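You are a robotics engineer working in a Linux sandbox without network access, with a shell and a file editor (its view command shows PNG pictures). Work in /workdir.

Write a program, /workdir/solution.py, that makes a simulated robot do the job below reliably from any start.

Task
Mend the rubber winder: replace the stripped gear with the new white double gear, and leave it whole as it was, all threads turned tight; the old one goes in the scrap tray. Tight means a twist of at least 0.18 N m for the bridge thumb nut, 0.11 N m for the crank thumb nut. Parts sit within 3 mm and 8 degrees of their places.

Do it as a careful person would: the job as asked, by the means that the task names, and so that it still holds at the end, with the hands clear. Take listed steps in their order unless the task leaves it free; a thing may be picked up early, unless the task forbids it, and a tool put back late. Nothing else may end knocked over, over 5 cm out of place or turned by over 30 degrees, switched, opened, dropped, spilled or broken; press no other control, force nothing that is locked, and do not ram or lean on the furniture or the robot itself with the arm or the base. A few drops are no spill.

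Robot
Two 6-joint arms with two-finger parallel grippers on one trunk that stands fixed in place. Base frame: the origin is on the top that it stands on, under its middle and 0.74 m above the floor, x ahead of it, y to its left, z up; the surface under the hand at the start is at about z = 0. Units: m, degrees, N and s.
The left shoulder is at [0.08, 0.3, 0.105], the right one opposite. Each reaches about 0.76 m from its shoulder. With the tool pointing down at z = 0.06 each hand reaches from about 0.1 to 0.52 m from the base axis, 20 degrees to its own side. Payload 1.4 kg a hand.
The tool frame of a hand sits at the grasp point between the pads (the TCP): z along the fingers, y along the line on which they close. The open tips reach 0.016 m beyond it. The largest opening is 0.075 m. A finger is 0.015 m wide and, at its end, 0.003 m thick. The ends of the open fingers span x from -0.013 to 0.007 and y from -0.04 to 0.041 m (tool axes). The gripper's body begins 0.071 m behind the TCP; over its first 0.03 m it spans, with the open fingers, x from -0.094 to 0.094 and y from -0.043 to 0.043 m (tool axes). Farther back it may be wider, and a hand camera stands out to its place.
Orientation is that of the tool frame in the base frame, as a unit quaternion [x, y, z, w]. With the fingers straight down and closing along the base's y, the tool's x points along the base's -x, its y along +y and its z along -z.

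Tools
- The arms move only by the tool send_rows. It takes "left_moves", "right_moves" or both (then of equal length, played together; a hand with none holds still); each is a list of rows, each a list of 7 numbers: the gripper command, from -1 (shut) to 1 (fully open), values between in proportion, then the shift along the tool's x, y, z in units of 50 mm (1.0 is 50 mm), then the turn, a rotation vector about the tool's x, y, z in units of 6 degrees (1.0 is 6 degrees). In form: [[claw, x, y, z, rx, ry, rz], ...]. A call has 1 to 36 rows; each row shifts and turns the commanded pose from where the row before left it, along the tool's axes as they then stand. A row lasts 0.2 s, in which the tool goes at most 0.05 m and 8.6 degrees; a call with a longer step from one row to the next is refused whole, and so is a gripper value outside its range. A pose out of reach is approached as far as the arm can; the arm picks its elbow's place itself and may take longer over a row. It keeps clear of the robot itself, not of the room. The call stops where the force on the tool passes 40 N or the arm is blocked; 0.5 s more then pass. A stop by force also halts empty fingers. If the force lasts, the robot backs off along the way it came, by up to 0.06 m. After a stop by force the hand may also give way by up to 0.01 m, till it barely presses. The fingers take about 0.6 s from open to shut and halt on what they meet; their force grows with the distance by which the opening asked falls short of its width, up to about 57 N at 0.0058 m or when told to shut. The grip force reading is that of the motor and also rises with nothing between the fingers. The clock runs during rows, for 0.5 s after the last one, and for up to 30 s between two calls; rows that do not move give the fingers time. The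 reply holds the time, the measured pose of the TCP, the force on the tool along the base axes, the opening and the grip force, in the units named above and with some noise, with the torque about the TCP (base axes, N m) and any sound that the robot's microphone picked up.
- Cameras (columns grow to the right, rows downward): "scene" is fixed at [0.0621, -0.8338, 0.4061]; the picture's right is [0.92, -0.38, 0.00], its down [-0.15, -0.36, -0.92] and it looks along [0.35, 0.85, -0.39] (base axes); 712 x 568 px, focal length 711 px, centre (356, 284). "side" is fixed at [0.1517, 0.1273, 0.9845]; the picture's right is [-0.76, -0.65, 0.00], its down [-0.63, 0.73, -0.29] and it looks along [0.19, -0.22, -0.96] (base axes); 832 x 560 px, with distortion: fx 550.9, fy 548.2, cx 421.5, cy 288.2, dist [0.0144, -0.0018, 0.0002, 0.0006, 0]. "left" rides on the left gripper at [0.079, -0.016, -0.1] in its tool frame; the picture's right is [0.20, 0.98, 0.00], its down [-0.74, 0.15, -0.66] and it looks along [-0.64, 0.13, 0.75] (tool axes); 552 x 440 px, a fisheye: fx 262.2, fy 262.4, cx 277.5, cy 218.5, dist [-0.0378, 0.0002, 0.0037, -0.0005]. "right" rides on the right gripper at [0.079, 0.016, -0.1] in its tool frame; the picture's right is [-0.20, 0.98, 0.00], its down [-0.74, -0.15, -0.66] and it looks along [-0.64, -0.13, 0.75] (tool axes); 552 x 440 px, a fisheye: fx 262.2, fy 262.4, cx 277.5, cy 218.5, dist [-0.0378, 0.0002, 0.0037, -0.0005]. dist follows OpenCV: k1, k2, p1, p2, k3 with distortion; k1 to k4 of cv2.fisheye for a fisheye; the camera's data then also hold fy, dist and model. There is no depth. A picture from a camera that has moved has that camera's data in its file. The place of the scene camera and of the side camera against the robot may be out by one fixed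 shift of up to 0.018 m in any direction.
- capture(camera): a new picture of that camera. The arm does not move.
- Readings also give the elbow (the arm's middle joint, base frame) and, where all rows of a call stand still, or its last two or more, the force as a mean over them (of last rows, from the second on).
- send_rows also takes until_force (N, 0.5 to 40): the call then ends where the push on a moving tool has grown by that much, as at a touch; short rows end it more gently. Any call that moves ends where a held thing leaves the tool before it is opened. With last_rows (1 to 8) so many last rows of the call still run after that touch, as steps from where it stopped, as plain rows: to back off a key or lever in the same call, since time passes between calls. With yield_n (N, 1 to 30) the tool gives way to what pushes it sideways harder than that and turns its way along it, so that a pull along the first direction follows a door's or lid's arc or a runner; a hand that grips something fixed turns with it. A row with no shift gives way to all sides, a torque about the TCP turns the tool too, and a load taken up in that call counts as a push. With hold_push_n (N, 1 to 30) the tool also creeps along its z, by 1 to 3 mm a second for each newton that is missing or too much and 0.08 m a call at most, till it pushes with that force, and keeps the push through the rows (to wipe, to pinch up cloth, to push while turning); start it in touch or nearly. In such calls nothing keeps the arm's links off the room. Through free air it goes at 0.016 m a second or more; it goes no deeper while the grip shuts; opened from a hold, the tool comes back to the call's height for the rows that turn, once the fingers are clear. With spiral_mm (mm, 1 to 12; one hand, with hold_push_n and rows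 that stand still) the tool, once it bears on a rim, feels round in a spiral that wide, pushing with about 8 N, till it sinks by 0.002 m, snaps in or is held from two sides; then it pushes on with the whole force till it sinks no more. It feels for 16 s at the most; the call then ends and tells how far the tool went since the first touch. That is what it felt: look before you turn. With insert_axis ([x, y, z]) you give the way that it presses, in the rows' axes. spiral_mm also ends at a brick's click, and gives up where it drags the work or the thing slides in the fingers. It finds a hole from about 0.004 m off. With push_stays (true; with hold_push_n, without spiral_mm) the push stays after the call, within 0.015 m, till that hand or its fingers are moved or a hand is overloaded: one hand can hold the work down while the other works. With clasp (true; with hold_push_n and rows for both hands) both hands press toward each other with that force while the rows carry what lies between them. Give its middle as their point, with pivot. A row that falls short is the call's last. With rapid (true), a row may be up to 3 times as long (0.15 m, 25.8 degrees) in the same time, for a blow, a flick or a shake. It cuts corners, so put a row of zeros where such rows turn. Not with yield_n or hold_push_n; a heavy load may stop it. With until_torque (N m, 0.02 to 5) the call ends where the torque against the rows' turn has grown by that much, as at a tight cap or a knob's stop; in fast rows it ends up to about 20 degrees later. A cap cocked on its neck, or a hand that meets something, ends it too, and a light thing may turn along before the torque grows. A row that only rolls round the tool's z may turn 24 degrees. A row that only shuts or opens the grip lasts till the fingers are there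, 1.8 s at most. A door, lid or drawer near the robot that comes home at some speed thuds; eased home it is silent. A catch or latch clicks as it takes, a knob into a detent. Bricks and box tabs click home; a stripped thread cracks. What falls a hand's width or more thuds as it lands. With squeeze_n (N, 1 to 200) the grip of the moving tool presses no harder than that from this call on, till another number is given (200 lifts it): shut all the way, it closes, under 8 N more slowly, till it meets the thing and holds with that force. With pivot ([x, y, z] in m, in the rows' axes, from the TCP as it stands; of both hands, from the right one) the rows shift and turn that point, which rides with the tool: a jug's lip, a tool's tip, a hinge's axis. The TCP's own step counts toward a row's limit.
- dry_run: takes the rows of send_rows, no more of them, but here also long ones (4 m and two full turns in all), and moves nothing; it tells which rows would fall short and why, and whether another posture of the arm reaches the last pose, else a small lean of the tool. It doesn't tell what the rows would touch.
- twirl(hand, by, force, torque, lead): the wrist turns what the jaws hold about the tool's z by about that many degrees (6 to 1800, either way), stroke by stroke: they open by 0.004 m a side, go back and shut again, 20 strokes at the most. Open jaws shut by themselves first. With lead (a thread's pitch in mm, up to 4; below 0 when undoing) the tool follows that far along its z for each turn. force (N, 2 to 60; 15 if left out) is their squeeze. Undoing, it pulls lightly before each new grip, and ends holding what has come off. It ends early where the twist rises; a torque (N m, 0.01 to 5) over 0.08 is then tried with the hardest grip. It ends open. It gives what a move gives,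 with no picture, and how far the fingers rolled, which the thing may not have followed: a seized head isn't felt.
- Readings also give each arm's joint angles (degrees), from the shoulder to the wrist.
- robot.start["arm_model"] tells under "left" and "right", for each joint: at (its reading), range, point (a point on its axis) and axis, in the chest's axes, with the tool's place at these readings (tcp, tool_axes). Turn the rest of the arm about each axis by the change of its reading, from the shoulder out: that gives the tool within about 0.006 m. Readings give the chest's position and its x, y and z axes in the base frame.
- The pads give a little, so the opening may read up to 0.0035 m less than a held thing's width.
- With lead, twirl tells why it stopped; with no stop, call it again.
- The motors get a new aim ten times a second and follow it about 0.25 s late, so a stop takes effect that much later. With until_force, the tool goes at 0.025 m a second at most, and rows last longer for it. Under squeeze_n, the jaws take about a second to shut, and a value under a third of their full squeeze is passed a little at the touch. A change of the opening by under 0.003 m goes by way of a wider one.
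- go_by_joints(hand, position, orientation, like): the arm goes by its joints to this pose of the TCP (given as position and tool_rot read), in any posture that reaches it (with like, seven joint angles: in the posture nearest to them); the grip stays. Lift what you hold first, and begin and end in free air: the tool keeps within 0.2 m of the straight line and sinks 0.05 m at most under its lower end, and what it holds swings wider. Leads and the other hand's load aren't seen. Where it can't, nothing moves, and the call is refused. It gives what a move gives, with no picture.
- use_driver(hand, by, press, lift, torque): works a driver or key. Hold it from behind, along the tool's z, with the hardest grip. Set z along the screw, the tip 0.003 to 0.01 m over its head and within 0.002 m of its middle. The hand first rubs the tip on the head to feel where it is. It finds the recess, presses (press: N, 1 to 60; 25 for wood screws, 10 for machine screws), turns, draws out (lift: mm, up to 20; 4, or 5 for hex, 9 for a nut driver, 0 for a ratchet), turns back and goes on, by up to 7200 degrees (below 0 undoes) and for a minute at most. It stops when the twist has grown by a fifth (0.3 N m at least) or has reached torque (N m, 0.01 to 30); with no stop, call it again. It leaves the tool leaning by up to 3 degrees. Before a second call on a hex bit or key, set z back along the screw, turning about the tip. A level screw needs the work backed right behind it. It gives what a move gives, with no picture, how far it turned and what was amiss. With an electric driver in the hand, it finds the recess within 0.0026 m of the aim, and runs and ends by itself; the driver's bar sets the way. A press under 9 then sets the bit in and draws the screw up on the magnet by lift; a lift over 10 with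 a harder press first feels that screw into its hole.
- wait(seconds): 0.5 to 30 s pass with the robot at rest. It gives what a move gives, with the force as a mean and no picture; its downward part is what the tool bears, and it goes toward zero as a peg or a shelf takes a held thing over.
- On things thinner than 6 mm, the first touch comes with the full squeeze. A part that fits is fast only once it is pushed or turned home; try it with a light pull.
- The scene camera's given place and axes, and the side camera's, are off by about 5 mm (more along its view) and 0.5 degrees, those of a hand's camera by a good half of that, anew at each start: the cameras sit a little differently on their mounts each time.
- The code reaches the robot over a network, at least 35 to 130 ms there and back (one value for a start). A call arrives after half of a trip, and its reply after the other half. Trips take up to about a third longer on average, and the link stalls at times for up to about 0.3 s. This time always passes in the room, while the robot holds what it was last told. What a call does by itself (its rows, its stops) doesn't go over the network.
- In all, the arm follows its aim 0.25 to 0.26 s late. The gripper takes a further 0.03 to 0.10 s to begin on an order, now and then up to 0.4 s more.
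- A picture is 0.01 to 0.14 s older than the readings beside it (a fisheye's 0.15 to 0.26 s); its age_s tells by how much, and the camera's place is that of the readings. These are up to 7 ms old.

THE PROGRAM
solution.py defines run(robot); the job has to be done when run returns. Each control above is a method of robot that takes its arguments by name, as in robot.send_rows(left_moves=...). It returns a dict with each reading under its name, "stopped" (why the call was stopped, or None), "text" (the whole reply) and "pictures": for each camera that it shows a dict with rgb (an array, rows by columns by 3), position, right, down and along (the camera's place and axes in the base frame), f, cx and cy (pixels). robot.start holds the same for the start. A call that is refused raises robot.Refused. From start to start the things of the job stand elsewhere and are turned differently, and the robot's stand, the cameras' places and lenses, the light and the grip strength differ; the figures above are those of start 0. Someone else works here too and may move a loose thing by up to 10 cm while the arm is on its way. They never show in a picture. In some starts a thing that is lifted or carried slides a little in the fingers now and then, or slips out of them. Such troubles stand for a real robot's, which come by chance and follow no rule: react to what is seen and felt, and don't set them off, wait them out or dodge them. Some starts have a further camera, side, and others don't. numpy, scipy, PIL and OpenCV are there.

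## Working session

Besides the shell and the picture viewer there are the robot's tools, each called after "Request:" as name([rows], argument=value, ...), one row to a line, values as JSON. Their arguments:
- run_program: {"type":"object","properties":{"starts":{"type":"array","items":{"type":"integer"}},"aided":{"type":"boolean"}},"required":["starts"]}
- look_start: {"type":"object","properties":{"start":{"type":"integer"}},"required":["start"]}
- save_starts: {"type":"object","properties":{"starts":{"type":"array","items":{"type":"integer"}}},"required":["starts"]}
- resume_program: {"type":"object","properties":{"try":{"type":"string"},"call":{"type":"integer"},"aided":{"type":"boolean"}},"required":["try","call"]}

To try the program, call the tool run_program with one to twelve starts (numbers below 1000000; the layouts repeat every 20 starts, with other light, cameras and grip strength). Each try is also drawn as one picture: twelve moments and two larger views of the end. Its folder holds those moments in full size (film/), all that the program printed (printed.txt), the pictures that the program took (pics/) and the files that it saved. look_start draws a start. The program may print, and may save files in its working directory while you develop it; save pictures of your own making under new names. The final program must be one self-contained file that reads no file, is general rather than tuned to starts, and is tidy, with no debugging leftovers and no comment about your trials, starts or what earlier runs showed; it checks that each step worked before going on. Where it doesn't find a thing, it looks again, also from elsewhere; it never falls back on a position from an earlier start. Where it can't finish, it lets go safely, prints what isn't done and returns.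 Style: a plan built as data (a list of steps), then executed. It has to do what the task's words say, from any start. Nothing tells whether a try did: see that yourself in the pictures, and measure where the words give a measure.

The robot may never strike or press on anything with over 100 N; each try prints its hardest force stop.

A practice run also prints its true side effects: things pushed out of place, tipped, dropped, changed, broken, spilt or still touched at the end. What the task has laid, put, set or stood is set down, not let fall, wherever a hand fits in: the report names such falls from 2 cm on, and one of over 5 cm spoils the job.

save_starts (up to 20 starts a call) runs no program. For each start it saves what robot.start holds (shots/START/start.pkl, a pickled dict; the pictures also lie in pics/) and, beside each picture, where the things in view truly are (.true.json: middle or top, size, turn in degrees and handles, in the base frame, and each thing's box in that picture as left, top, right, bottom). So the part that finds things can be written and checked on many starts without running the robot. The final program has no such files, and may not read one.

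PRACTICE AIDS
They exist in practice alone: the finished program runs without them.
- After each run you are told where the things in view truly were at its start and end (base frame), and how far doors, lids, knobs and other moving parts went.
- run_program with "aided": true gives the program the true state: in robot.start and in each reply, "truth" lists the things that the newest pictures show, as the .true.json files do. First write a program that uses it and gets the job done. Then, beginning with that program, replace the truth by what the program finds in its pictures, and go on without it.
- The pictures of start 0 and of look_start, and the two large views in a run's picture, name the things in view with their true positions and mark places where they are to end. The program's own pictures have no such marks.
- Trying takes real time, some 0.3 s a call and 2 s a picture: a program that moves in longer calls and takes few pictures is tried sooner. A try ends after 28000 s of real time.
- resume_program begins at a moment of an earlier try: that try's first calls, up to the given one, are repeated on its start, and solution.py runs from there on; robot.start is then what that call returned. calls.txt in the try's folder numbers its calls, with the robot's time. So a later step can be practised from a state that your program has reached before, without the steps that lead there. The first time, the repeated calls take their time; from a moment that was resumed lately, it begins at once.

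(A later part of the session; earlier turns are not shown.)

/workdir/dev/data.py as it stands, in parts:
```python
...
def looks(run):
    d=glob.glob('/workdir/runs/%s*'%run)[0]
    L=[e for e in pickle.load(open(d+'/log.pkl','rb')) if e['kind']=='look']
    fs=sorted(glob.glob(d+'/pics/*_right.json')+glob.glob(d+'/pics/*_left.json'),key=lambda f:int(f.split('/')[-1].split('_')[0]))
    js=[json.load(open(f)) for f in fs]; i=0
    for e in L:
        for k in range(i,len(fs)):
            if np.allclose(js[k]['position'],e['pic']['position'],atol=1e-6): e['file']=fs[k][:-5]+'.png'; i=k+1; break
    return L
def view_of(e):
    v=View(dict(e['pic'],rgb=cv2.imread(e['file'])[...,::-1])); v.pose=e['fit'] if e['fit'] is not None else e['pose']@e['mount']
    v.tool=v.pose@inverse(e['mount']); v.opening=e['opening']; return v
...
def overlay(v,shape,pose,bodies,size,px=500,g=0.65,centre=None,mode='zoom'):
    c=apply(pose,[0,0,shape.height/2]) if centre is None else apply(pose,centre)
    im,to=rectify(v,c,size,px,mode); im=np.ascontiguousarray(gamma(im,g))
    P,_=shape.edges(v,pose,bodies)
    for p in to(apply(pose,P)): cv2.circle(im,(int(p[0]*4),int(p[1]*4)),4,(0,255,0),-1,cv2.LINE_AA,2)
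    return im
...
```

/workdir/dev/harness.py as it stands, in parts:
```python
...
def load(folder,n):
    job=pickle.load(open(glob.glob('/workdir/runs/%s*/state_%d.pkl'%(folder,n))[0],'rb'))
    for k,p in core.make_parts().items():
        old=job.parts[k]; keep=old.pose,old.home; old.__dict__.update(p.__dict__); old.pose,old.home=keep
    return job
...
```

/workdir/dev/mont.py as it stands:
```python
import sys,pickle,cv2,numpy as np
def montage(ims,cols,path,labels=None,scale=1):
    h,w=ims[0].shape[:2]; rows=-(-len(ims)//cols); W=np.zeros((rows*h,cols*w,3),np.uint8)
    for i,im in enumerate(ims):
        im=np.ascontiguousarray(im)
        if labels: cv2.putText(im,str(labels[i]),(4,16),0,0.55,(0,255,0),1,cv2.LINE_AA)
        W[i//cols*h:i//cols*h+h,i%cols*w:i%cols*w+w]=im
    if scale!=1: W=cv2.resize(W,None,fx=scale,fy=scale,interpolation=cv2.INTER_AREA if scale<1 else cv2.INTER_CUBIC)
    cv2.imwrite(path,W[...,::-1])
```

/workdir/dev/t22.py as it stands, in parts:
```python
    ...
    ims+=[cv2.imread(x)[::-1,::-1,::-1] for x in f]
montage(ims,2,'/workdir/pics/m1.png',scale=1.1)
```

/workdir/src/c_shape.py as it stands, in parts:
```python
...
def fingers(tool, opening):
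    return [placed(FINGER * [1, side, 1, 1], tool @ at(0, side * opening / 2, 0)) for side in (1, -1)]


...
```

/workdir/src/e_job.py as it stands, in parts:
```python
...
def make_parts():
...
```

```bash
cd /workdir/dev; cat > ov.py <<'E'
from data import *
# ov.py run n[:name] ... : overlay the estimate at these calls
run=sys.argv[1]; d=glob.glob('/workdir/runs/%s'%run)[0]
L=pickle.load(open(d+'/log.pkl','rb')); K={e['n']:e for e in looks(run+'/')}; parts=make_parts(); ims=[];lab=[]
for a in sys.argv[2:]:
    n=int(a.split(':')[0]); e=K[n]; v=view_of(e); m=[x for x in L if x['n']==n and x['kind'] in('match','grasp')]
    name=a.split(':')[1].replace('_',' ') if ':' in a else m[0]['part']; S=parts[name].shape
    m=[x for x in m if x['part']==name]
    P=(m[0]['at'] if 'at' in m[0] else m[0]['kept']) if m else e['poses'][name]
    ims.append(overlay(v,S,P,fingers(v.tool,v.opening),max(50,2.3*S.radius if S is not CRANK else 110),400,centre=(0,25,25) if S is CRANK else None)); lab.append(a)
montage(ims,4 if len(ims)>3 else len(ims),'/workdir/pics/m1.png',lab)
E
sed -i "s|d=glob.glob('/workdir/runs/%s\*'%run)\[0\]|d=glob.glob('/workdir/runs/%s'%(run if run.endswith('/') else run+'*'))[0]|" data.py
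python ov.py 016_start14 61 68 70 81 86 211 215 272
```

```text
(no output)
```

View /workdir/pics/m1.png

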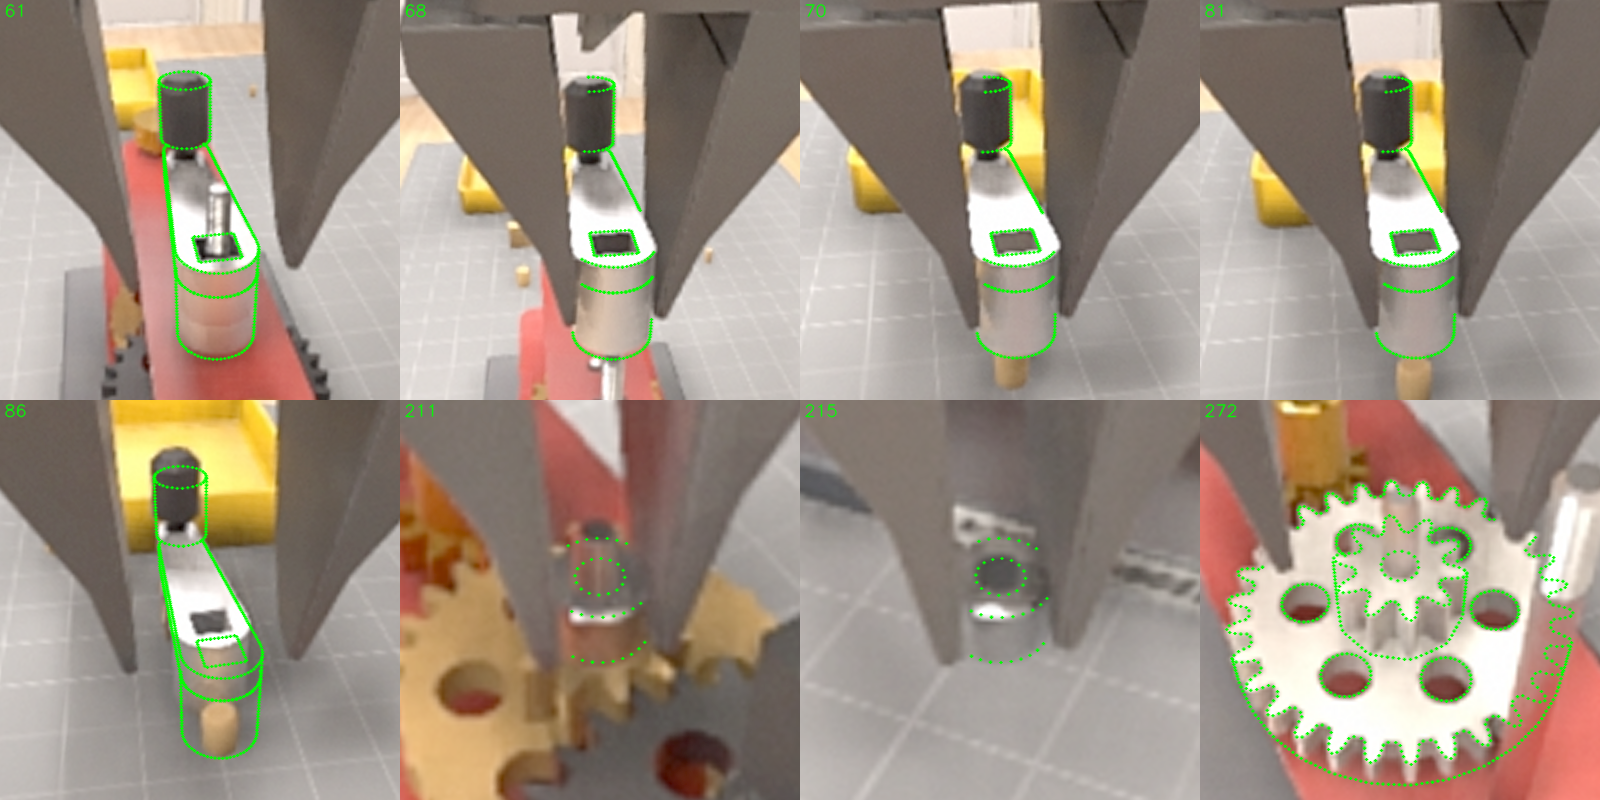

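```bash
cd /workdir; ls; wc -l src/*.py dev/*.py solution.py; cat src/a_base.py
```

```text
dev
pics
runs
shots
solution.py
src
start0
   139 src/a_base.py
   193 src/b_view.py
   248 src/c_shape.py
   229 src/d_hand.py
   440 src/e_job.py
    44 dev/data.py
    52 dev/edge.py
    57 dev/explore.py
    92 dev/harness.py
    40 dev/kin.py
    15 dev/lg.py
     7 dev/m1.py
    16 dev/m2.py
    18 dev/m3.py
     9 dev/mont.py
    32 dev/mot.py
    16 dev/orth.py
    11 dev/ov.py
    19 dev/plot.py
     8 dev/show.py
    15 dev/t1.py
    36 dev/t10.py
    16 dev/t11.py
     7 dev/t12.py
    17 dev/t13.py
     8 dev/t14.py
     6 dev/t15.py
     8 dev/t16.py
     9 dev/t17.py
    29 dev/t18.py
    16 dev/t19.py
    11 dev/t2.py
    17 dev/t20.py
    15 dev/t21.py
    11 dev/t22.py
    24 dev/t3.py
    10 dev/t4.py
    10 dev/t5.py
    23 dev/t6.py
    23 dev/t7.py
    12 dev/t8.py
    11 dev/t9.py
    13 dev/tg.py
    31 dev/views1.py
    75 dev/vis.py
    24 solution.py
  2162 total
import cv2
import numpy as np
from scipy import ndimage
from scipy.spatial import ConvexHull
from scipy.spatial.transform import Rotation

# Lengths are in millimetres. Places are given in the winder's frame: its origin lies on the table
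# under the middle of the winder, z points up and y runs along the winder toward the scrap tray.
MAT_Z = 9.0
GRID_STEP = 20.0
GRID_ORIGIN = np.array([10.0, 0.0])
MAT_POINTS = np.array([[x, y, MAT_Z] for x in range(-130, 211, 10) for y in range(-420, 421, 10)])
UP = np.array([0.0, 0.0, 1.0])
SWING, SHOULDER, ELBOW, PITCH, YAW, ROLL = range(6)


class Trouble(Exception):
    """A step did not work, and trying again did not help."""


# ---------------------------------------------------------------- poses

def turn(vector):
    return Rotation.from_rotvec(vector).as_matrix()


def turn_vector(matrix):
    return Rotation.from_matrix(matrix).as_rotvec()


def frame(rotation, place):
    pose = np.eye(4)
    pose[:3, :3], pose[:3, 3] = rotation, place
    return pose


def inverse(pose):
    return frame(pose[:3, :3].T, -pose[:3, :3].T @ pose[:3, 3])


def apply(pose, points):
    return np.asarray(points, float) @ pose[:3, :3].T + pose[:3, 3]


def at(x, y, z, yaw=0.0):
    """An upright pose."""
    return frame(turn(UP * np.radians(yaw)), [x, y, z])


def raised(pose, height):
    return at(0, 0, height) @ pose


def nudge(step):
    """The pose for a shift and a rotation vector."""
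    return frame(turn(step[3:]), step[:3])


def tool_at(x, y, z, yaw=0.0, lean=0.0):
    """A tool pose: the fingers point down and lean away from the camera by `lean`."""
    return at(x, y, z, yaw) @ frame(turn([0, np.radians(180 - lean), 0]), [0, 0, 0])


def yaw_of(pose):
    return np.degrees(np.arctan2(-pose[0, 1], pose[1, 1]))


def tilt_of(pose):
    return np.degrees(np.arccos(min(1.0, abs(pose[2, 2]))))


def wrap(angle, period=360.0):
    return (angle + period / 2) % period - period / 2


def gap(a, b):
    """The shift and the rotation vector that lead from pose a to pose b."""
    return np.r_[b[:3, 3] - a[:3, 3], turn_vector(b[:3, :3] @ a[:3, :3].T)]


def moved(pose, step):
    return frame(turn(step[3:]) @ pose[:3, :3], pose[:3, 3] + step[:3])


def between(a, b, share):
    """A pose on the way from a to b that never turns through a yaw of 180 degrees."""
    yaws = yaw_of(a), yaw_of(b)
    first, last = (at(0, 0, 0, -yaw)[:3, :3] @ pose[:3, :3] for yaw, pose in zip(yaws, (a, b)))
    tilt = frame(turn(share * turn_vector(last @ first.T)) @ first, [0, 0, 0])
    return at(*a[:3, 3] + share * (b - a)[:3, 3], yaws[0] + share * (yaws[1] - yaws[0])) @ tilt


class Chain:
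    """The kinematics of one arm, in the robot's base frame."""
    JOINTS = [0, 1, 3, 4, 5, 6]

    def __init__(self, start, side):
        model = start["arm_model"][side]
        chest = np.array(start["chest position"]) * 1e3
        self.home = np.radians(model["at"])[self.JOINTS]
        self.low, self.high = np.radians(model["range"])[self.JOINTS].T
        self.points = np.array(model["point"])[self.JOINTS] * 1e3 + chest
        axes = np.array(model["axis"])[self.JOINTS]
        self.axes = axes / np.linalg.norm(axes, axis=1, keepdims=True)
        self.cross = np.array([np.cross(np.eye(3), axis) for axis in self.axes])
        self.tool = frame(Rotation.from_matrix(np.array(model["tool_axes"]).T).as_matrix(),
                          np.array(model["tcp"]) * 1e3 + chest)

    def forward(self, joints):
        """The tool's pose, and how it changes with each joint."""
        rotation, place, axes, points = np.eye(3), np.zeros(3), [], []
        for axis, cross, point, angle in zip(self.axes, self.cross, self.points, joints - self.home):
            axes.append(rotation @ axis)
            points.append(rotation @ point + place)
            rotation = rotation @ (np.eye(3) + np.sin(angle) * cross + (1 - np.cos(angle)) * cross @ cross)
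            place = points[-1] - rotation @ point
        pose = frame(rotation, place) @ self.tool
        return pose, np.vstack([np.cross(axes, pose[:3, 3] - points).T, np.transpose(axes)])

    def solve(self, goal, joints, pitch_limit=np.inf):
        """The joint angles for a tool pose, nearest to the given ones. Where the wrist would bend
        beyond `pitch_limit`, the tool leans instead; other limits are not heeded."""
        scale = np.array([1, 1, 1, 200, 200, 200.0])
        for _ in range(80):
            pose, slope = self.forward(joints)
            miss, slope = gap(pose, goal) * scale, slope * scale[:, None]
            step = np.linalg.solve(slope.T @ slope + np.eye(6), slope.T @ miss)
            room = pitch_limit - joints[PITCH]
            if step[PITCH] > room:
                miss = miss - slope[:, PITCH] * room
                slope[:3, PITCH] = 0
                step = np.linalg.solve(slope.T @ slope + np.eye(6), slope.T @ miss)
                step[PITCH] = room
            if np.abs(step).max() < 2e-5:
                return joints
            joints = joints + step * min(1.0, 0.3 / np.abs(step).max())
        raise Trouble("a place is out of reach")
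```

```bash
cd /workdir; cat src/b_view.py src/c_shape.py
```

```text
# ---------------------------------------------------------------- pictures

class View:
    """One picture of a hand camera. `pose` is the camera's pose in the winder's frame."""

    def __init__(self, picture):
        self.rgb = picture["rgb"].astype(np.float32)
        self.focal = np.array([picture["f"], picture.get("fy", picture["f"])])
        self.centre = np.array([picture["cx"], picture["cy"]]) - 0.5
        self.bend = np.r_[np.array(picture["dist"])[::-1], 1.0]
        axes = np.array([picture["right"], picture["down"], picture["along"]]).T
        self.reported = frame(Rotation.from_matrix(axes).as_matrix(), np.array(picture["position"]) * 1e3)
        self.pose = self.reported
        tone = np.sqrt(self.rgb / 255 + 0.02)
        self.slopes = [ndimage.gaussian_filter(tone, (0.9, 0.9, 0), order=order) for order in ((0, 1, 0), (1, 0, 0))]

    def project(self, points, pose=None):
        pose = self.pose if pose is None else pose
        local = (np.asarray(points, float) - pose[:3, 3]) @ pose[:3, :3]
        radius = np.hypot(local[..., 0], local[..., 1]) + 1e-9
        angle = np.arctan2(radius, local[..., 2])
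        bent = angle * np.polyval(self.bend, angle ** 2)
        return local[..., :2] * (bent / radius)[..., None] * self.focal + self.centre

    def rays(self, pixels):
        """Directions in the camera's axes."""
        plane = (pixels - self.centre) / self.focal
        bent = np.linalg.norm(plane, axis=-1, keepdims=True) + 1e-9
        angle = bent
        for _ in range(6):
            angle = bent / np.polyval(self.bend, angle ** 2)
        return np.concatenate([plane * np.sin(angle) / bent, np.cos(angle)], -1)

    def inside(self, pixels):
        rows, columns = self.rgb.shape[:2]
        in_frame = (pixels > 3).all(-1) & (pixels < [columns - 4, rows - 4]).all(-1)
        return in_frame & (np.linalg.norm(pixels - self.centre, axis=-1) < 0.49 * columns)

    @staticmethod
    def sample(image, pixels):
        flat = pixels.reshape(-1, pixels.shape[-2], 2).astype(np.float32)
        return cv2.remap(image, flat, None, cv2.INTER_LINEAR).reshape(pixels.shape[:-1] + image.shape[2:])

    def colours(self, pixels):
        return self.sample(self.rgb, pixels)

    @property
    def grey(self):
        """The mat's colour under the camera."""
        pixels = self.project(MAT_POINTS[np.linalg.norm(MAT_POINTS[:, :2] - self.pose[:2, 3], axis=1) < 260])
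        colours = self.colours(pixels[self.inside(pixels)])
        return np.median(colours[np.ptp(colours, axis=1) < 0.25 * colours.max(1)], axis=0)

    def normals(self, points, tangents, pose=None):
        """The pixels of edge points, and the directions across the edges there."""
        pixels = self.project(points, pose)
        along = self.project(points + 0.1 * tangents, pose) - pixels
        along /= np.linalg.norm(along, axis=-1, keepdims=True) + 1e-12
        return pixels, np.stack([along[..., 1], -along[..., 0]], -1)

    def edge_strength(self, pixels, normals, sign=0):
        """How much the picture changes across the normals; with a sign, only to lighter or to darker."""
        dx, dy = (self.sample(slope, pixels) for slope in self.slopes)
        nx, ny = normals[..., :1].astype(np.float32), normals[..., 1:].astype(np.float32)
        across, along = dx * nx + dy * ny, np.linalg.norm(dx * ny - dy * nx, axis=-1)
        across = sign * across.sum(-1) / np.sqrt(3) if sign else np.linalg.norm(across, axis=-1)
        return np.maximum(across - 0.7 * along, 0)

    def nearest_edges(self, pixels, normals, reach, sign=0):
        """For each pixel, the way along its normal to the likeliest edge, and a weight from 0 to 1."""
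        steps = np.arange(-reach - 0.5, reach + 0.51, 0.5)
        line = self.edge_strength(pixels[:, None] + steps[:, None] * normals[:, None], normals[:, None], sign)
        before, here, after = line[:, :-2], line[:, 1:-1], line[:, 2:]
        ways = steps[1:-1] + 0.25 * (before - after) / np.minimum(before - 2 * here + after, -1e-9)
        weights = np.where((here >= before) & (here > after), here / (here + 0.02), 0)
        pick = np.arange(len(pixels)), (weights * np.exp(-0.5 * (steps[1:-1] / reach) ** 2)).argmax(1)
        return np.where(weights[pick] > 0, ways[pick], 0), weights[pick]

    def mat_lines(self):
        """Pixels on thin light lines over grey ground, with the lines' directions and weights."""
        tone = np.log(self.rgb.mean(2) + 10)
        dx, dy, dxx, dxy, dyy = (ndimage.gaussian_filter(tone, 1.0, order=order)
                                 for order in ((0, 1), (1, 0), (0, 2), (1, 1), (2, 0)))
        spread = np.hypot((dxx - dyy) / 2, dxy)
        across, along = (dxx + dyy) / 2 - spread, (dxx + dyy) / 2 + spread
        angle = 0.5 * np.arctan2(2 * dxy, dxx - dyy) + np.pi / 2
        normal = np.stack([np.cos(angle), np.sin(angle)], -1)
        offset = normal * (-(dx * normal[..., 0] + dy * normal[..., 1]) / np.minimum(across, -1e-6))[..., None]
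        soft, soft_tone = cv2.GaussianBlur(self.rgb, (0, 0), 1.5), ndimage.gaussian_filter(tone, 1.5)
        grey = ndimage.maximum_filter(np.ptp(soft, axis=2) / (soft.max(2) + 5), 5) < 0.3
        even = ndimage.maximum_filter(soft_tone, 7) - ndimage.minimum_filter(soft_tone, 7) < 0.22
        line = (np.abs(offset) < 0.55).all(-1) & (across < -0.005) & (np.abs(along) < -0.5 * across)
        found = ndimage.binary_erosion(np.ones_like(line), iterations=3) & line & grey & even & (soft.max(2) > 35)
        pixels = np.argwhere(found)[:, ::-1] + offset[found]
        return pixels, normal[found][:, ::-1] * [-1, 1], np.minimum(-across[found] / 0.03, 1)

    def fit_to_mat(self, guess, anchor):
        """The camera's pose from the mat's grid, or None. The grid repeats, so the square is chosen
        in which `anchor`, a point in the camera's axes, comes nearest to where `guess` has it."""
        pixels, tangents, weights = self.mat_lines()
        rotation, place = guess[:3, :3], guess[:3, 3].copy()
        rays = self.rays(pixels)
        planes = np.cross(rays, self.rays(pixels + tangents))
        planes /= np.linalg.norm(planes, axis=1, keepdims=True)
        weights = weights * (rays @ rotation[2] < -0.35)
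        if np.count_nonzero(weights) < 200:
            return None
        for slack in np.radians([8, 8, 5, 4, 3, 3, 2, 2, 2]):
            turned = planes @ rotation.T
            runs = (np.abs(turned[:, 1]) < np.abs(turned[:, 0])).astype(int)
            miss = turned[np.arange(len(runs)), runs]
            slope = np.cross(turned, np.eye(3)[runs])
            rotation = turn(-solve_weighted(slope, miss, weights / (1 + (miss / slack) ** 2) ** 2)) @ rotation
        keep = (weights > 0) & (np.abs(miss) < np.radians(12)) & (rays @ rotation[2] < -0.35)
        rays, weights, runs = rays[keep], weights[keep], runs[keep]
        fits = [self.settle_on_grid(rays, weights, runs, start, place) for start in (rotation, guess[:3, :3])]
        pose, share, count = max(fits, key=lambda fit: fit[1])
        if share < 0.55 or count < 40:
            return None
        off = apply(pose, anchor) - apply(guess, anchor)
        pose[:2, 3] -= np.round(off[:2] / GRID_STEP) * GRID_STEP
        return pose

    def settle_on_grid(self, rays, weights, runs, rotation, place):
        """Puts rays onto the grid's lines, which run along the axes `runs`. Gives the camera's pose,
        the share of the rays that fit, and their number in the poorer of the two directions."""
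        each, cuts = np.arange(len(rays)), 1 - runs
        sight = rays @ rotation.T
        heights = np.maximum(place[2] - MAT_Z + np.arange(-30, 30.1, 0.5), 40)
        waves = np.exp(2j * np.pi / GRID_STEP * np.outer(heights, sight[each, cuts] / -sight[:, 2]))
        sums = waves @ (np.eye(2)[cuts] * (weights * sight[:, 2] ** 4)[:, None])
        best = np.abs(sums).sum(1).argmax()
        place = np.r_[GRID_ORIGIN - np.angle(sums[best]) / (2 * np.pi) * GRID_STEP, heights[best] + MAT_Z]
        run_axis, cut_axis = np.eye(3)[runs], np.eye(3)[cuts]
        for slack in (4, 3, 2, 1.5, 1, 0.8, 0.6, 0.5, 0.5, 0.5):
            sight = rays @ rotation.T
            hits = place + sight * ((MAT_Z - place[2]) / sight[:, 2:])
            on_line = hits - cut_axis * wrap(hits[each, cuts] - GRID_ORIGIN[cuts], GRID_STEP)[:, None]
            plane = np.cross(run_axis, on_line - place)
            distance = np.linalg.norm(plane, axis=1)
            scale = self.focal[0] / distance
            miss = (plane * sight).sum(1) * scale
            slope = np.hstack([np.cross(run_axis, sight), np.cross(sight, plane)]) * scale[:, None]
            near = weights * (distance < 320)
            trust = near * np.minimum(1, (200 / distance) ** 2) / (1 + (miss / slack) ** 2) ** 2
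            step = -solve_weighted(slope, miss, trust)
            place, rotation = place + step[:3], turn(step[3:]) @ rotation
        fitting = near * (np.abs(miss) < 0.7)
        count = min(np.count_nonzero(fitting[runs == axis]) for axis in (0, 1))
        return frame(rotation, place), fitting.sum() / (near.sum() + 1e-9), count


def solve_weighted(slope, miss, weights):
    weighted = slope.T * weights
    return np.linalg.solve(weighted @ slope + 1e-6 * np.eye(slope.shape[1]), weighted @ miss)


def trace(corners, step=0.7):
    """Points along a chain of straight lines, and the lines' directions there."""
    points, tangents = [], []
    for a, b in zip(corners[:-1], corners[1:]):
        length = np.linalg.norm(b - a)
        count = max(1, round(length / step))
        points.append(a + np.outer((np.arange(count) + 0.5) / count, b - a))
        tangents.append(np.tile((b - a) / length, (count, 1)))
    return np.vstack(points), np.vstack(tangents)


# The outline of a finger as its camera sees it, in tool axes, with y counted from the finger's pad.
FINGER_OUTLINE = np.array([[6.0, 14.2, -27.9], [5.9, 7.6, -11.9], [6.0, 2.6, 15.3], [5.7, 0, 15.0],
                           [-5.1, 0, 14.4], [-19.1, 0.2, -0.4], [-31.6, 1.0, -15.5]])
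TIP = 15.3


def fit_mount(view, mount, opening):
    """Corrects where the camera sits on the tool, from the open fingers' outlines against the mat."""
    finger = FINGER_OUTLINE + [0, opening / 2, 0]
    points, tangents = (np.vstack(both) for both in zip(trace(finger), trace(finger[::-1] * [1, -1, 1])))
    steps = np.arange(-7, 7.1, 0.7)
    shifts = np.stack(np.meshgrid(steps, steps, steps[2:-2:2]), -1).reshape(-1, 3) @ mount[:3, :3].T
    normals = view.normals(points, tangents, mount)[1]
    strength = view.edge_strength(view.project(points[::2] - shifts[:, None], mount), normals[::2], -1)
    mount = at(*shifts[(strength / (strength + 0.02)).mean(1).argmax()]) @ mount
    for reach in (2.5, 2, 1.5, 1.5, 1.5):
        pixels, normals = view.normals(points, tangents, mount)
        miss, weights = view.nearest_edges(pixels, normals, reach, -1)
        slope = np.stack([((view.project(points - 0.1 * axis, mount) - pixels) * normals).sum(1) / 0.1
                          for axis in np.eye(3)], 1)
        weights = weights / (1 + (miss / (0.4 * reach)) ** 2)
        mount = at(*solve_weighted(slope, miss, weights)) @ mount
    return mount, weights.mean()


# ---------------------------------------------------------------- shapes

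def circle(radius, x=0.0, y=0.0):
    angles = np.linspace(0, 2 * np.pi, 16 if radius < 6 else 32, endpoint=False)
    return np.c_[np.cos(angles), np.sin(angles)] * radius + [x, y]


def box(half_x, half_y, y=0.0, corner=0.0):
    angles = np.radians(np.add.outer([0, 90, 180, 270], [0, 30, 60, 90] if corner else [45])).ravel()
    sides = np.repeat([[1, 1], [-1, 1], [-1, -1], [1, -1]], len(angles) // 4, axis=0)
    return sides * [half_x - corner, half_y - corner] + np.c_[np.cos(angles), np.sin(angles)] * corner + [0, y]


def teeth(count, first=0.0):
    """The outline of a gear of module 2, with a tooth at the angle `first`."""
    tooth = np.array([[-2.4, -1.65], [-0.3, -1.35], [1.6, -0.55], [1.6, 0.55], [-0.3, 1.35], [-2.4, 1.65]])
    angles = np.radians(first + 360 * np.arange(count) / count)
    corners = np.outer(np.exp(1j * angles), (tooth + [count, 0]) @ [1, 1j]).ravel()
    return np.c_[corners.real, corners.imag]


def lightening_holes():
    return [circle(4.4, 17.4 * np.cos(angle), 17.4 * np.sin(angle)) for angle in np.radians(np.arange(30, 360, 60))]


class Prism:
    """An upright piece of a part: an outline between two heights, with holes in its top."""

    def __init__(self, outline, low, high, *holes):
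        hull = ConvexHull(outline)
        self.outline, self.holes, self.corners = outline, holes, outline[hull.vertices]
        self.low, self.high = low, high
        sides = np.insert(hull.equations, 2, 0, axis=1)
        sides[:, 3] += 1.5 * (len(self.corners) < len(outline))
        self.faces = np.vstack([sides, [0, 0, 1, -high], [0, 0, -1, low]])
        self.top = [self.ring(line, high) for line in (outline, *holes)]
        self.foot = self.ring(self.corners, low)

    @staticmethod
    def ring(line, height):
        return trace(np.insert(np.vstack([line, line[:1]]), 2, height, axis=1), 1.0)

    def edges(self, eye):
        """The edges that face an eye above the piece, as points and directions."""
        def facing(points, tangents):
            return tangents[:, 1] * (eye[0] - points[:, 0]) > tangents[:, 0] * (eye[1] - points[:, 1])

        front = facing(*self.foot)
        sides = facing(self.corners, np.roll(self.corners, -1, 0) - self.corners)
        uprights = [trace(np.array([[*corner, self.low], [*corner, self.high]]), 1.0)
                    for corner in self.corners[sides != np.roll(sides, 1)]]
        return self.top + uprights + [(self.foot[0][front], self.foot[1][front])]


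def span(points, ways, faces, margin):
    """Where lines enter and leave a convex body that is given by its faces and grown by `margin`."""
    rate = ways @ faces[:, :3].T
    crossing = (margin - points @ faces[:, :3].T - faces[:, 3]) / np.where(np.abs(rate) < 1e-9, 1e-9, rate)
    return np.where(rate <= -1e-9, crossing, -np.inf).max(-1), np.where(rate > -1e-9, crossing, np.inf).min(-1)


def hidden(points, eye, faces, margin):
    enters, leaves = span(points, eye - points, faces, margin)
    return np.maximum(enters, 0) < np.minimum(leaves, 1)


def headroom(points, bodies, margin):
    """How far the bodies may sink before they come within `margin` of one of the points."""
    spans = [span(points, UP, faces, margin) for faces in bodies]
    return min(enters[enters < leaves].min(initial=np.inf) for enters, leaves in spans)


def placed(faces, pose):
    normals = faces[:, :3] @ pose[:3, :3].T
    return np.c_[normals, faces[:, 3] - normals @ pose[:3, 3]]


FINGER = np.unique(ConvexHull([[6, 0, TIP], [6, 2.6, TIP], [-5.1, 0, TIP], [-5.1, 2.6, TIP], [6, 7.6, -12], [6, 28, -60],
                               [6, 0, -60], [-70, 0, -60], [-70, 28, -60]]).equations.round(6), axis=0)
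PALM = [Prism(box(46, 70), -110, -68).faces, Prism(box(30, 14, 16) + [64, 0], -130, -88).faces]


def fingers(tool, opening):
    return [placed(FINGER * [1, side, 1, 1], tool @ at(0, side * opening / 2, 0)) for side in (1, -1)]


def gripper(tool, opening):
    return fingers(tool, opening) + [placed(faces * [1, side, 1, 1], tool) for faces in PALM for side in (1, -1)]


def freedom(spreads, about=np.eye(4)):
    """Shifts (mm) and turns (degrees) of the given sizes, along and about the axes of a pose."""
    axes, point = about[:3, :3].T, about[:3, 3]
    ways = np.block([[axes, np.zeros((3, 3))], [np.radians(np.cross(point, axes)), np.radians(axes)]])
    return (ways * np.array(spreads)[:, None])[np.array(spreads) > 0]


def variants(pose, ways, *ranges):
    """The poses that all combinations of the amounts in `ranges` along the `ways` lead to."""
    steps = np.stack(np.meshgrid(*ranges, indexing="ij"), -1).reshape(-1, len(ranges)) @ ways
    poses = np.tile(np.eye(4), (len(steps), 1, 1))
    poses[:, :3, :3], poses[:, :3, 3] = turn(steps[:, 3:]), steps[:, :3]
    return pose @ poses


def around(reach, step):
    return np.arange(-round(reach / step), round(reach / step) + 1) * step


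class Shape:
    """What a part looks like; its first piece is the main one. The origin is the middle of the underside."""

    def __init__(self, colour, *pieces):
        self.colour, self.pieces = colour, pieces
        self.radius = max(np.linalg.norm(piece.outline, axis=1).max() for piece in pieces)
        self.height = max(piece.high for piece in pieces)
        self.summit = np.vstack([piece.top[0][0][::4] for piece in pieces])

    def bodies(self, pose):
        return [placed(piece.faces, pose) for piece in self.pieces]

    def edges(self, view, pose, bodies):
        """The edges that show in a picture, past the part itself and the other bodies."""
        local = inverse(pose)
        eye = apply(local, view.pose[:3, 3])
        points, tangents = [], []
        for piece in self.pieces:
            places, ways = (np.vstack(each) for each in zip(*piece.edges(eye)))
            keep = np.ones(len(places), bool)
            for other in self.pieces:
                if other is not piece:
                    keep &= ~hidden(places, eye, other.faces, -0.2)
            points.append(places[keep])
            tangents.append(ways[keep])
        points, tangents = np.vstack(points), np.vstack(tangents)
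        keep = view.inside(view.project(apply(pose, points)))
        for faces in bodies:
            faces = placed(faces, local)
            if hidden(np.array([[0, 0, self.height / 2]]), eye, faces, self.radius + self.height / 2)[0]:
                keep &= ~hidden(points, eye, faces, 0.6)
        return points[keep], tangents[keep]

    def search(self, view, poses, bodies):
        """The one of these poses, all near the middle one, whose edges show best."""
        points, tangents = self.edges(view, poses[len(poses) // 2], bodies)
        if len(points) < 20:
            return poses[len(poses) // 2]
        some = np.random.default_rng(0).permutation(len(points))[:160]
        turns = np.swapaxes(poses[:, :3, :3], 1, 2)
        strength = view.edge_strength(*view.normals(points[some] @ turns + poses[:, None, :3, 3], tangents[some] @ turns))
        return poses[(strength / (strength + 0.015)).mean(1).argmax()]

    def refine(self, view, pose, ways, bodies):
        """Fits the pose to the picture's edges. `ways` are the shifts and turns, in the part's axes,
        that are to be expected. Also gives the share of the edges that show."""
        first, amounts = pose, np.zeros(len(ways))
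        for step, reach in enumerate((2.5, 2, 1.5, 1.5, 1.2, 1.2)):
            if step % 3 == 0:
                points, tangents = self.edges(view, pose, bodies)
            if len(points) < 20:
                return first, 0.0
            pixels, normals = view.normals(apply(pose, points), tangents @ pose[:3, :3].T)
            miss, weights = view.nearest_edges(pixels, normals, reach)
            slope = np.stack([((view.project(apply(pose @ nudge(0.01 * way), points)) - pixels) * normals).sum(1)
                              for way in ways], 1) / 0.01
            trust = weights / (1 + (miss / (0.4 * reach)) ** 2) * 80 / len(points)
            amounts += solve_weighted(np.vstack([slope, np.eye(len(ways))]), np.r_[miss, -amounts],
                                      np.r_[trust, np.ones(len(ways))])
            pose = first @ nudge(amounts @ ways)
        return pose, float((np.minimum(1, 4 * weights) * (np.abs(miss) < 0.7)).mean())

    def coloured(self, view, pose, bodies):
        """The share of the main piece's top that shows the part's colour."""
        rim = self.pieces[0].top[0][0][::3]
        points = apply(pose, (rim - rim.mean(0)) * 0.78 + rim.mean(0))
        pixels = view.project(points)
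        keep = view.inside(pixels)
        for faces in bodies:
            keep &= ~hidden(points, view.pose[:3, 3], faces, 0.6)
        return float(self.colour(view.colours(pixels[keep]) / view.grey).mean()) if keep.mean() > 0.25 else None

    def candidates(self, view, bodies):
        """Poses on the mat at which the picture shows a patch of the part's colour and outline."""
        piece, cell = self.pieces[0], 2.0
        xs, ys = (np.arange(low, high, cell) for low, high in ((-190, 220), (-470, 470)))
        points = np.stack(np.meshgrid(xs, ys, MAT_Z + (piece.low + piece.high) / 2), -1)[:, :, 0]
        pixels = view.project(points)
        seen = view.inside(pixels) & (np.linalg.norm(points - view.pose[:3, 3], axis=-1) < 380)
        for faces in bodies:
            seen[seen] = ~hidden(points[seen], view.pose[:3, 3], faces, 1.0)
        colours = view.colours(pixels) / view.grey
        likeness = self.colour(colours) * seen
        if self.colour is STEEL:
            light = np.log(colours[..., 1] + 0.05)
            likeness = likeness * np.minimum(1, 5 * np.abs(light - ndimage.median_filter(light, 15)))
        size = int(self.radius / cell) + 6
        found = []
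        for yaw in range(0, 360, 6) if np.ptp(np.linalg.norm(piece.corners, axis=1)) > 3 else [0]:
            patch = np.zeros((2 * size + 1, 2 * size + 1), np.float32)
            cv2.fillPoly(patch, [np.round(piece.corners @ at(0, 0, 0, yaw)[:2, :2].T / cell + size).astype(np.int32)], 1)
            border = cv2.dilate(patch, np.ones((9, 9))) - cv2.dilate(patch, np.ones((3, 3)))
            match = cv2.filter2D(likeness.astype(np.float32), -1, patch / patch.sum() - border / border.sum())
            for row, column in np.argwhere((match > 0.3) & (match == ndimage.maximum_filter(match, 9))):
                found.append((match[row, column], xs[column], ys[row], yaw))
        return [at(x, y, MAT_Z, yaw) for _, x, y, yaw in sorted(found, reverse=True)[:5]]


# Colours are judged as multiples of the mat's grey.

def hue(red_low, red_high, blue_low, blue_high, light_low=0.0, light_high=99.0):
    def test(rgb):
        red, green, blue = np.moveaxis(rgb, -1, 0) + 0.02
        return ((red > red_low * green) & (red < red_high * green) & (blue > blue_low * green)
                & (blue < blue_high * green) & (green > light_low) & (green < light_high))
    return test


WHITE, BLACK = hue(0.8, 1.25, 0.75, 1.25, 1.3), hue(0.6, 1.6, 0.6, 1.5, 0, 0.72)
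STEEL, RED = hue(0.7, 2.5, 0.6, 1.4), hue(1.3, 9, 0.7, 1.5)
BRASS, TAN = hue(1.05, 1.9, 0, 0.7, 0.25), hue(1.08, 1.6, 0.35, 0.82, 0.4)


def double_gear(colour):
    return Shape(colour, Prism(teeth(30, 6), 0, 8, *lightening_holes()), Prism(teeth(10), 8, 20, circle(3.3)))


def thumb_nut(colour, radius):
    return Shape(colour, Prism(circle(radius), 5.5, 14, circle(3.3)), Prism(circle(6.5), 0, 5.5))


SPACER = Shape(STEEL, Prism(circle(6.6), 0, 8.6, circle(3.1)))
DRIVE_GEAR = Shape(BLACK, Prism(teeth(30, 6), 11.5, 17.5, *lightening_holes()), Prism(circle(6), 0, 11.5),
                   Prism(circle(8.5), 17.5, 28.5), Prism(circle(6.5), 28.5, 35.5), Prism(box(5, 5), 35.5, 58, circle(3.3)))
BRIDGE = Shape(RED, Prism(box(18, 90, 0, 8), 0, 5, circle(7.3, 0, -29), *(circle(3.4, 0, y) for y in (77, 51, 11, -77))))
CRANK = Shape(STEEL, Prism(np.vstack([circle(10)[16:], [10, 0], circle(7, 0, 51.5)[:17]]), 20, 27, box(5.1, 5.1)),
              Prism(circle(10), 0, 20), Prism(circle(7.5, 0, 52), 31, 49.5))
TRAY = Shape(BRASS, Prism(box(50, 65, 0, 6), 4, 25, box(45, 60, 0, 3)))

# What stays where it is: the winder's plate, deck, posts, axles and pinion, and the pegs and blocks on the mat.
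FIXTURES = Shape(RED, Prism(box(31, 92), 48, 53), Prism(box(50, 95), 9, 17),
                 *(Prism(circle(radius, 0, y), 53, top) for y, radius, top in (
                     (76, 6, 83.5), (76, 3, 105), (-78, 6, 83.5), (-78, 3, 105), (50, 11, 61), (50, 7, 83),
                     (50, 3, 91), (10, 3, 91), (-30, 3, 132))),
                 *(Prism(circle(4, x, y), 9, 21) for x, y in ((-30, 170), (-40, -190), (90, 170), (90, 240), (90, 290))),
                 *(Prism(box(half, 4, y) + [x, 0], 9, top) for x, y, half, top in (
                     (-30, 218.5, 10, 27), (160, 60, 14, 20), (160, -60, 14, 20))))
```

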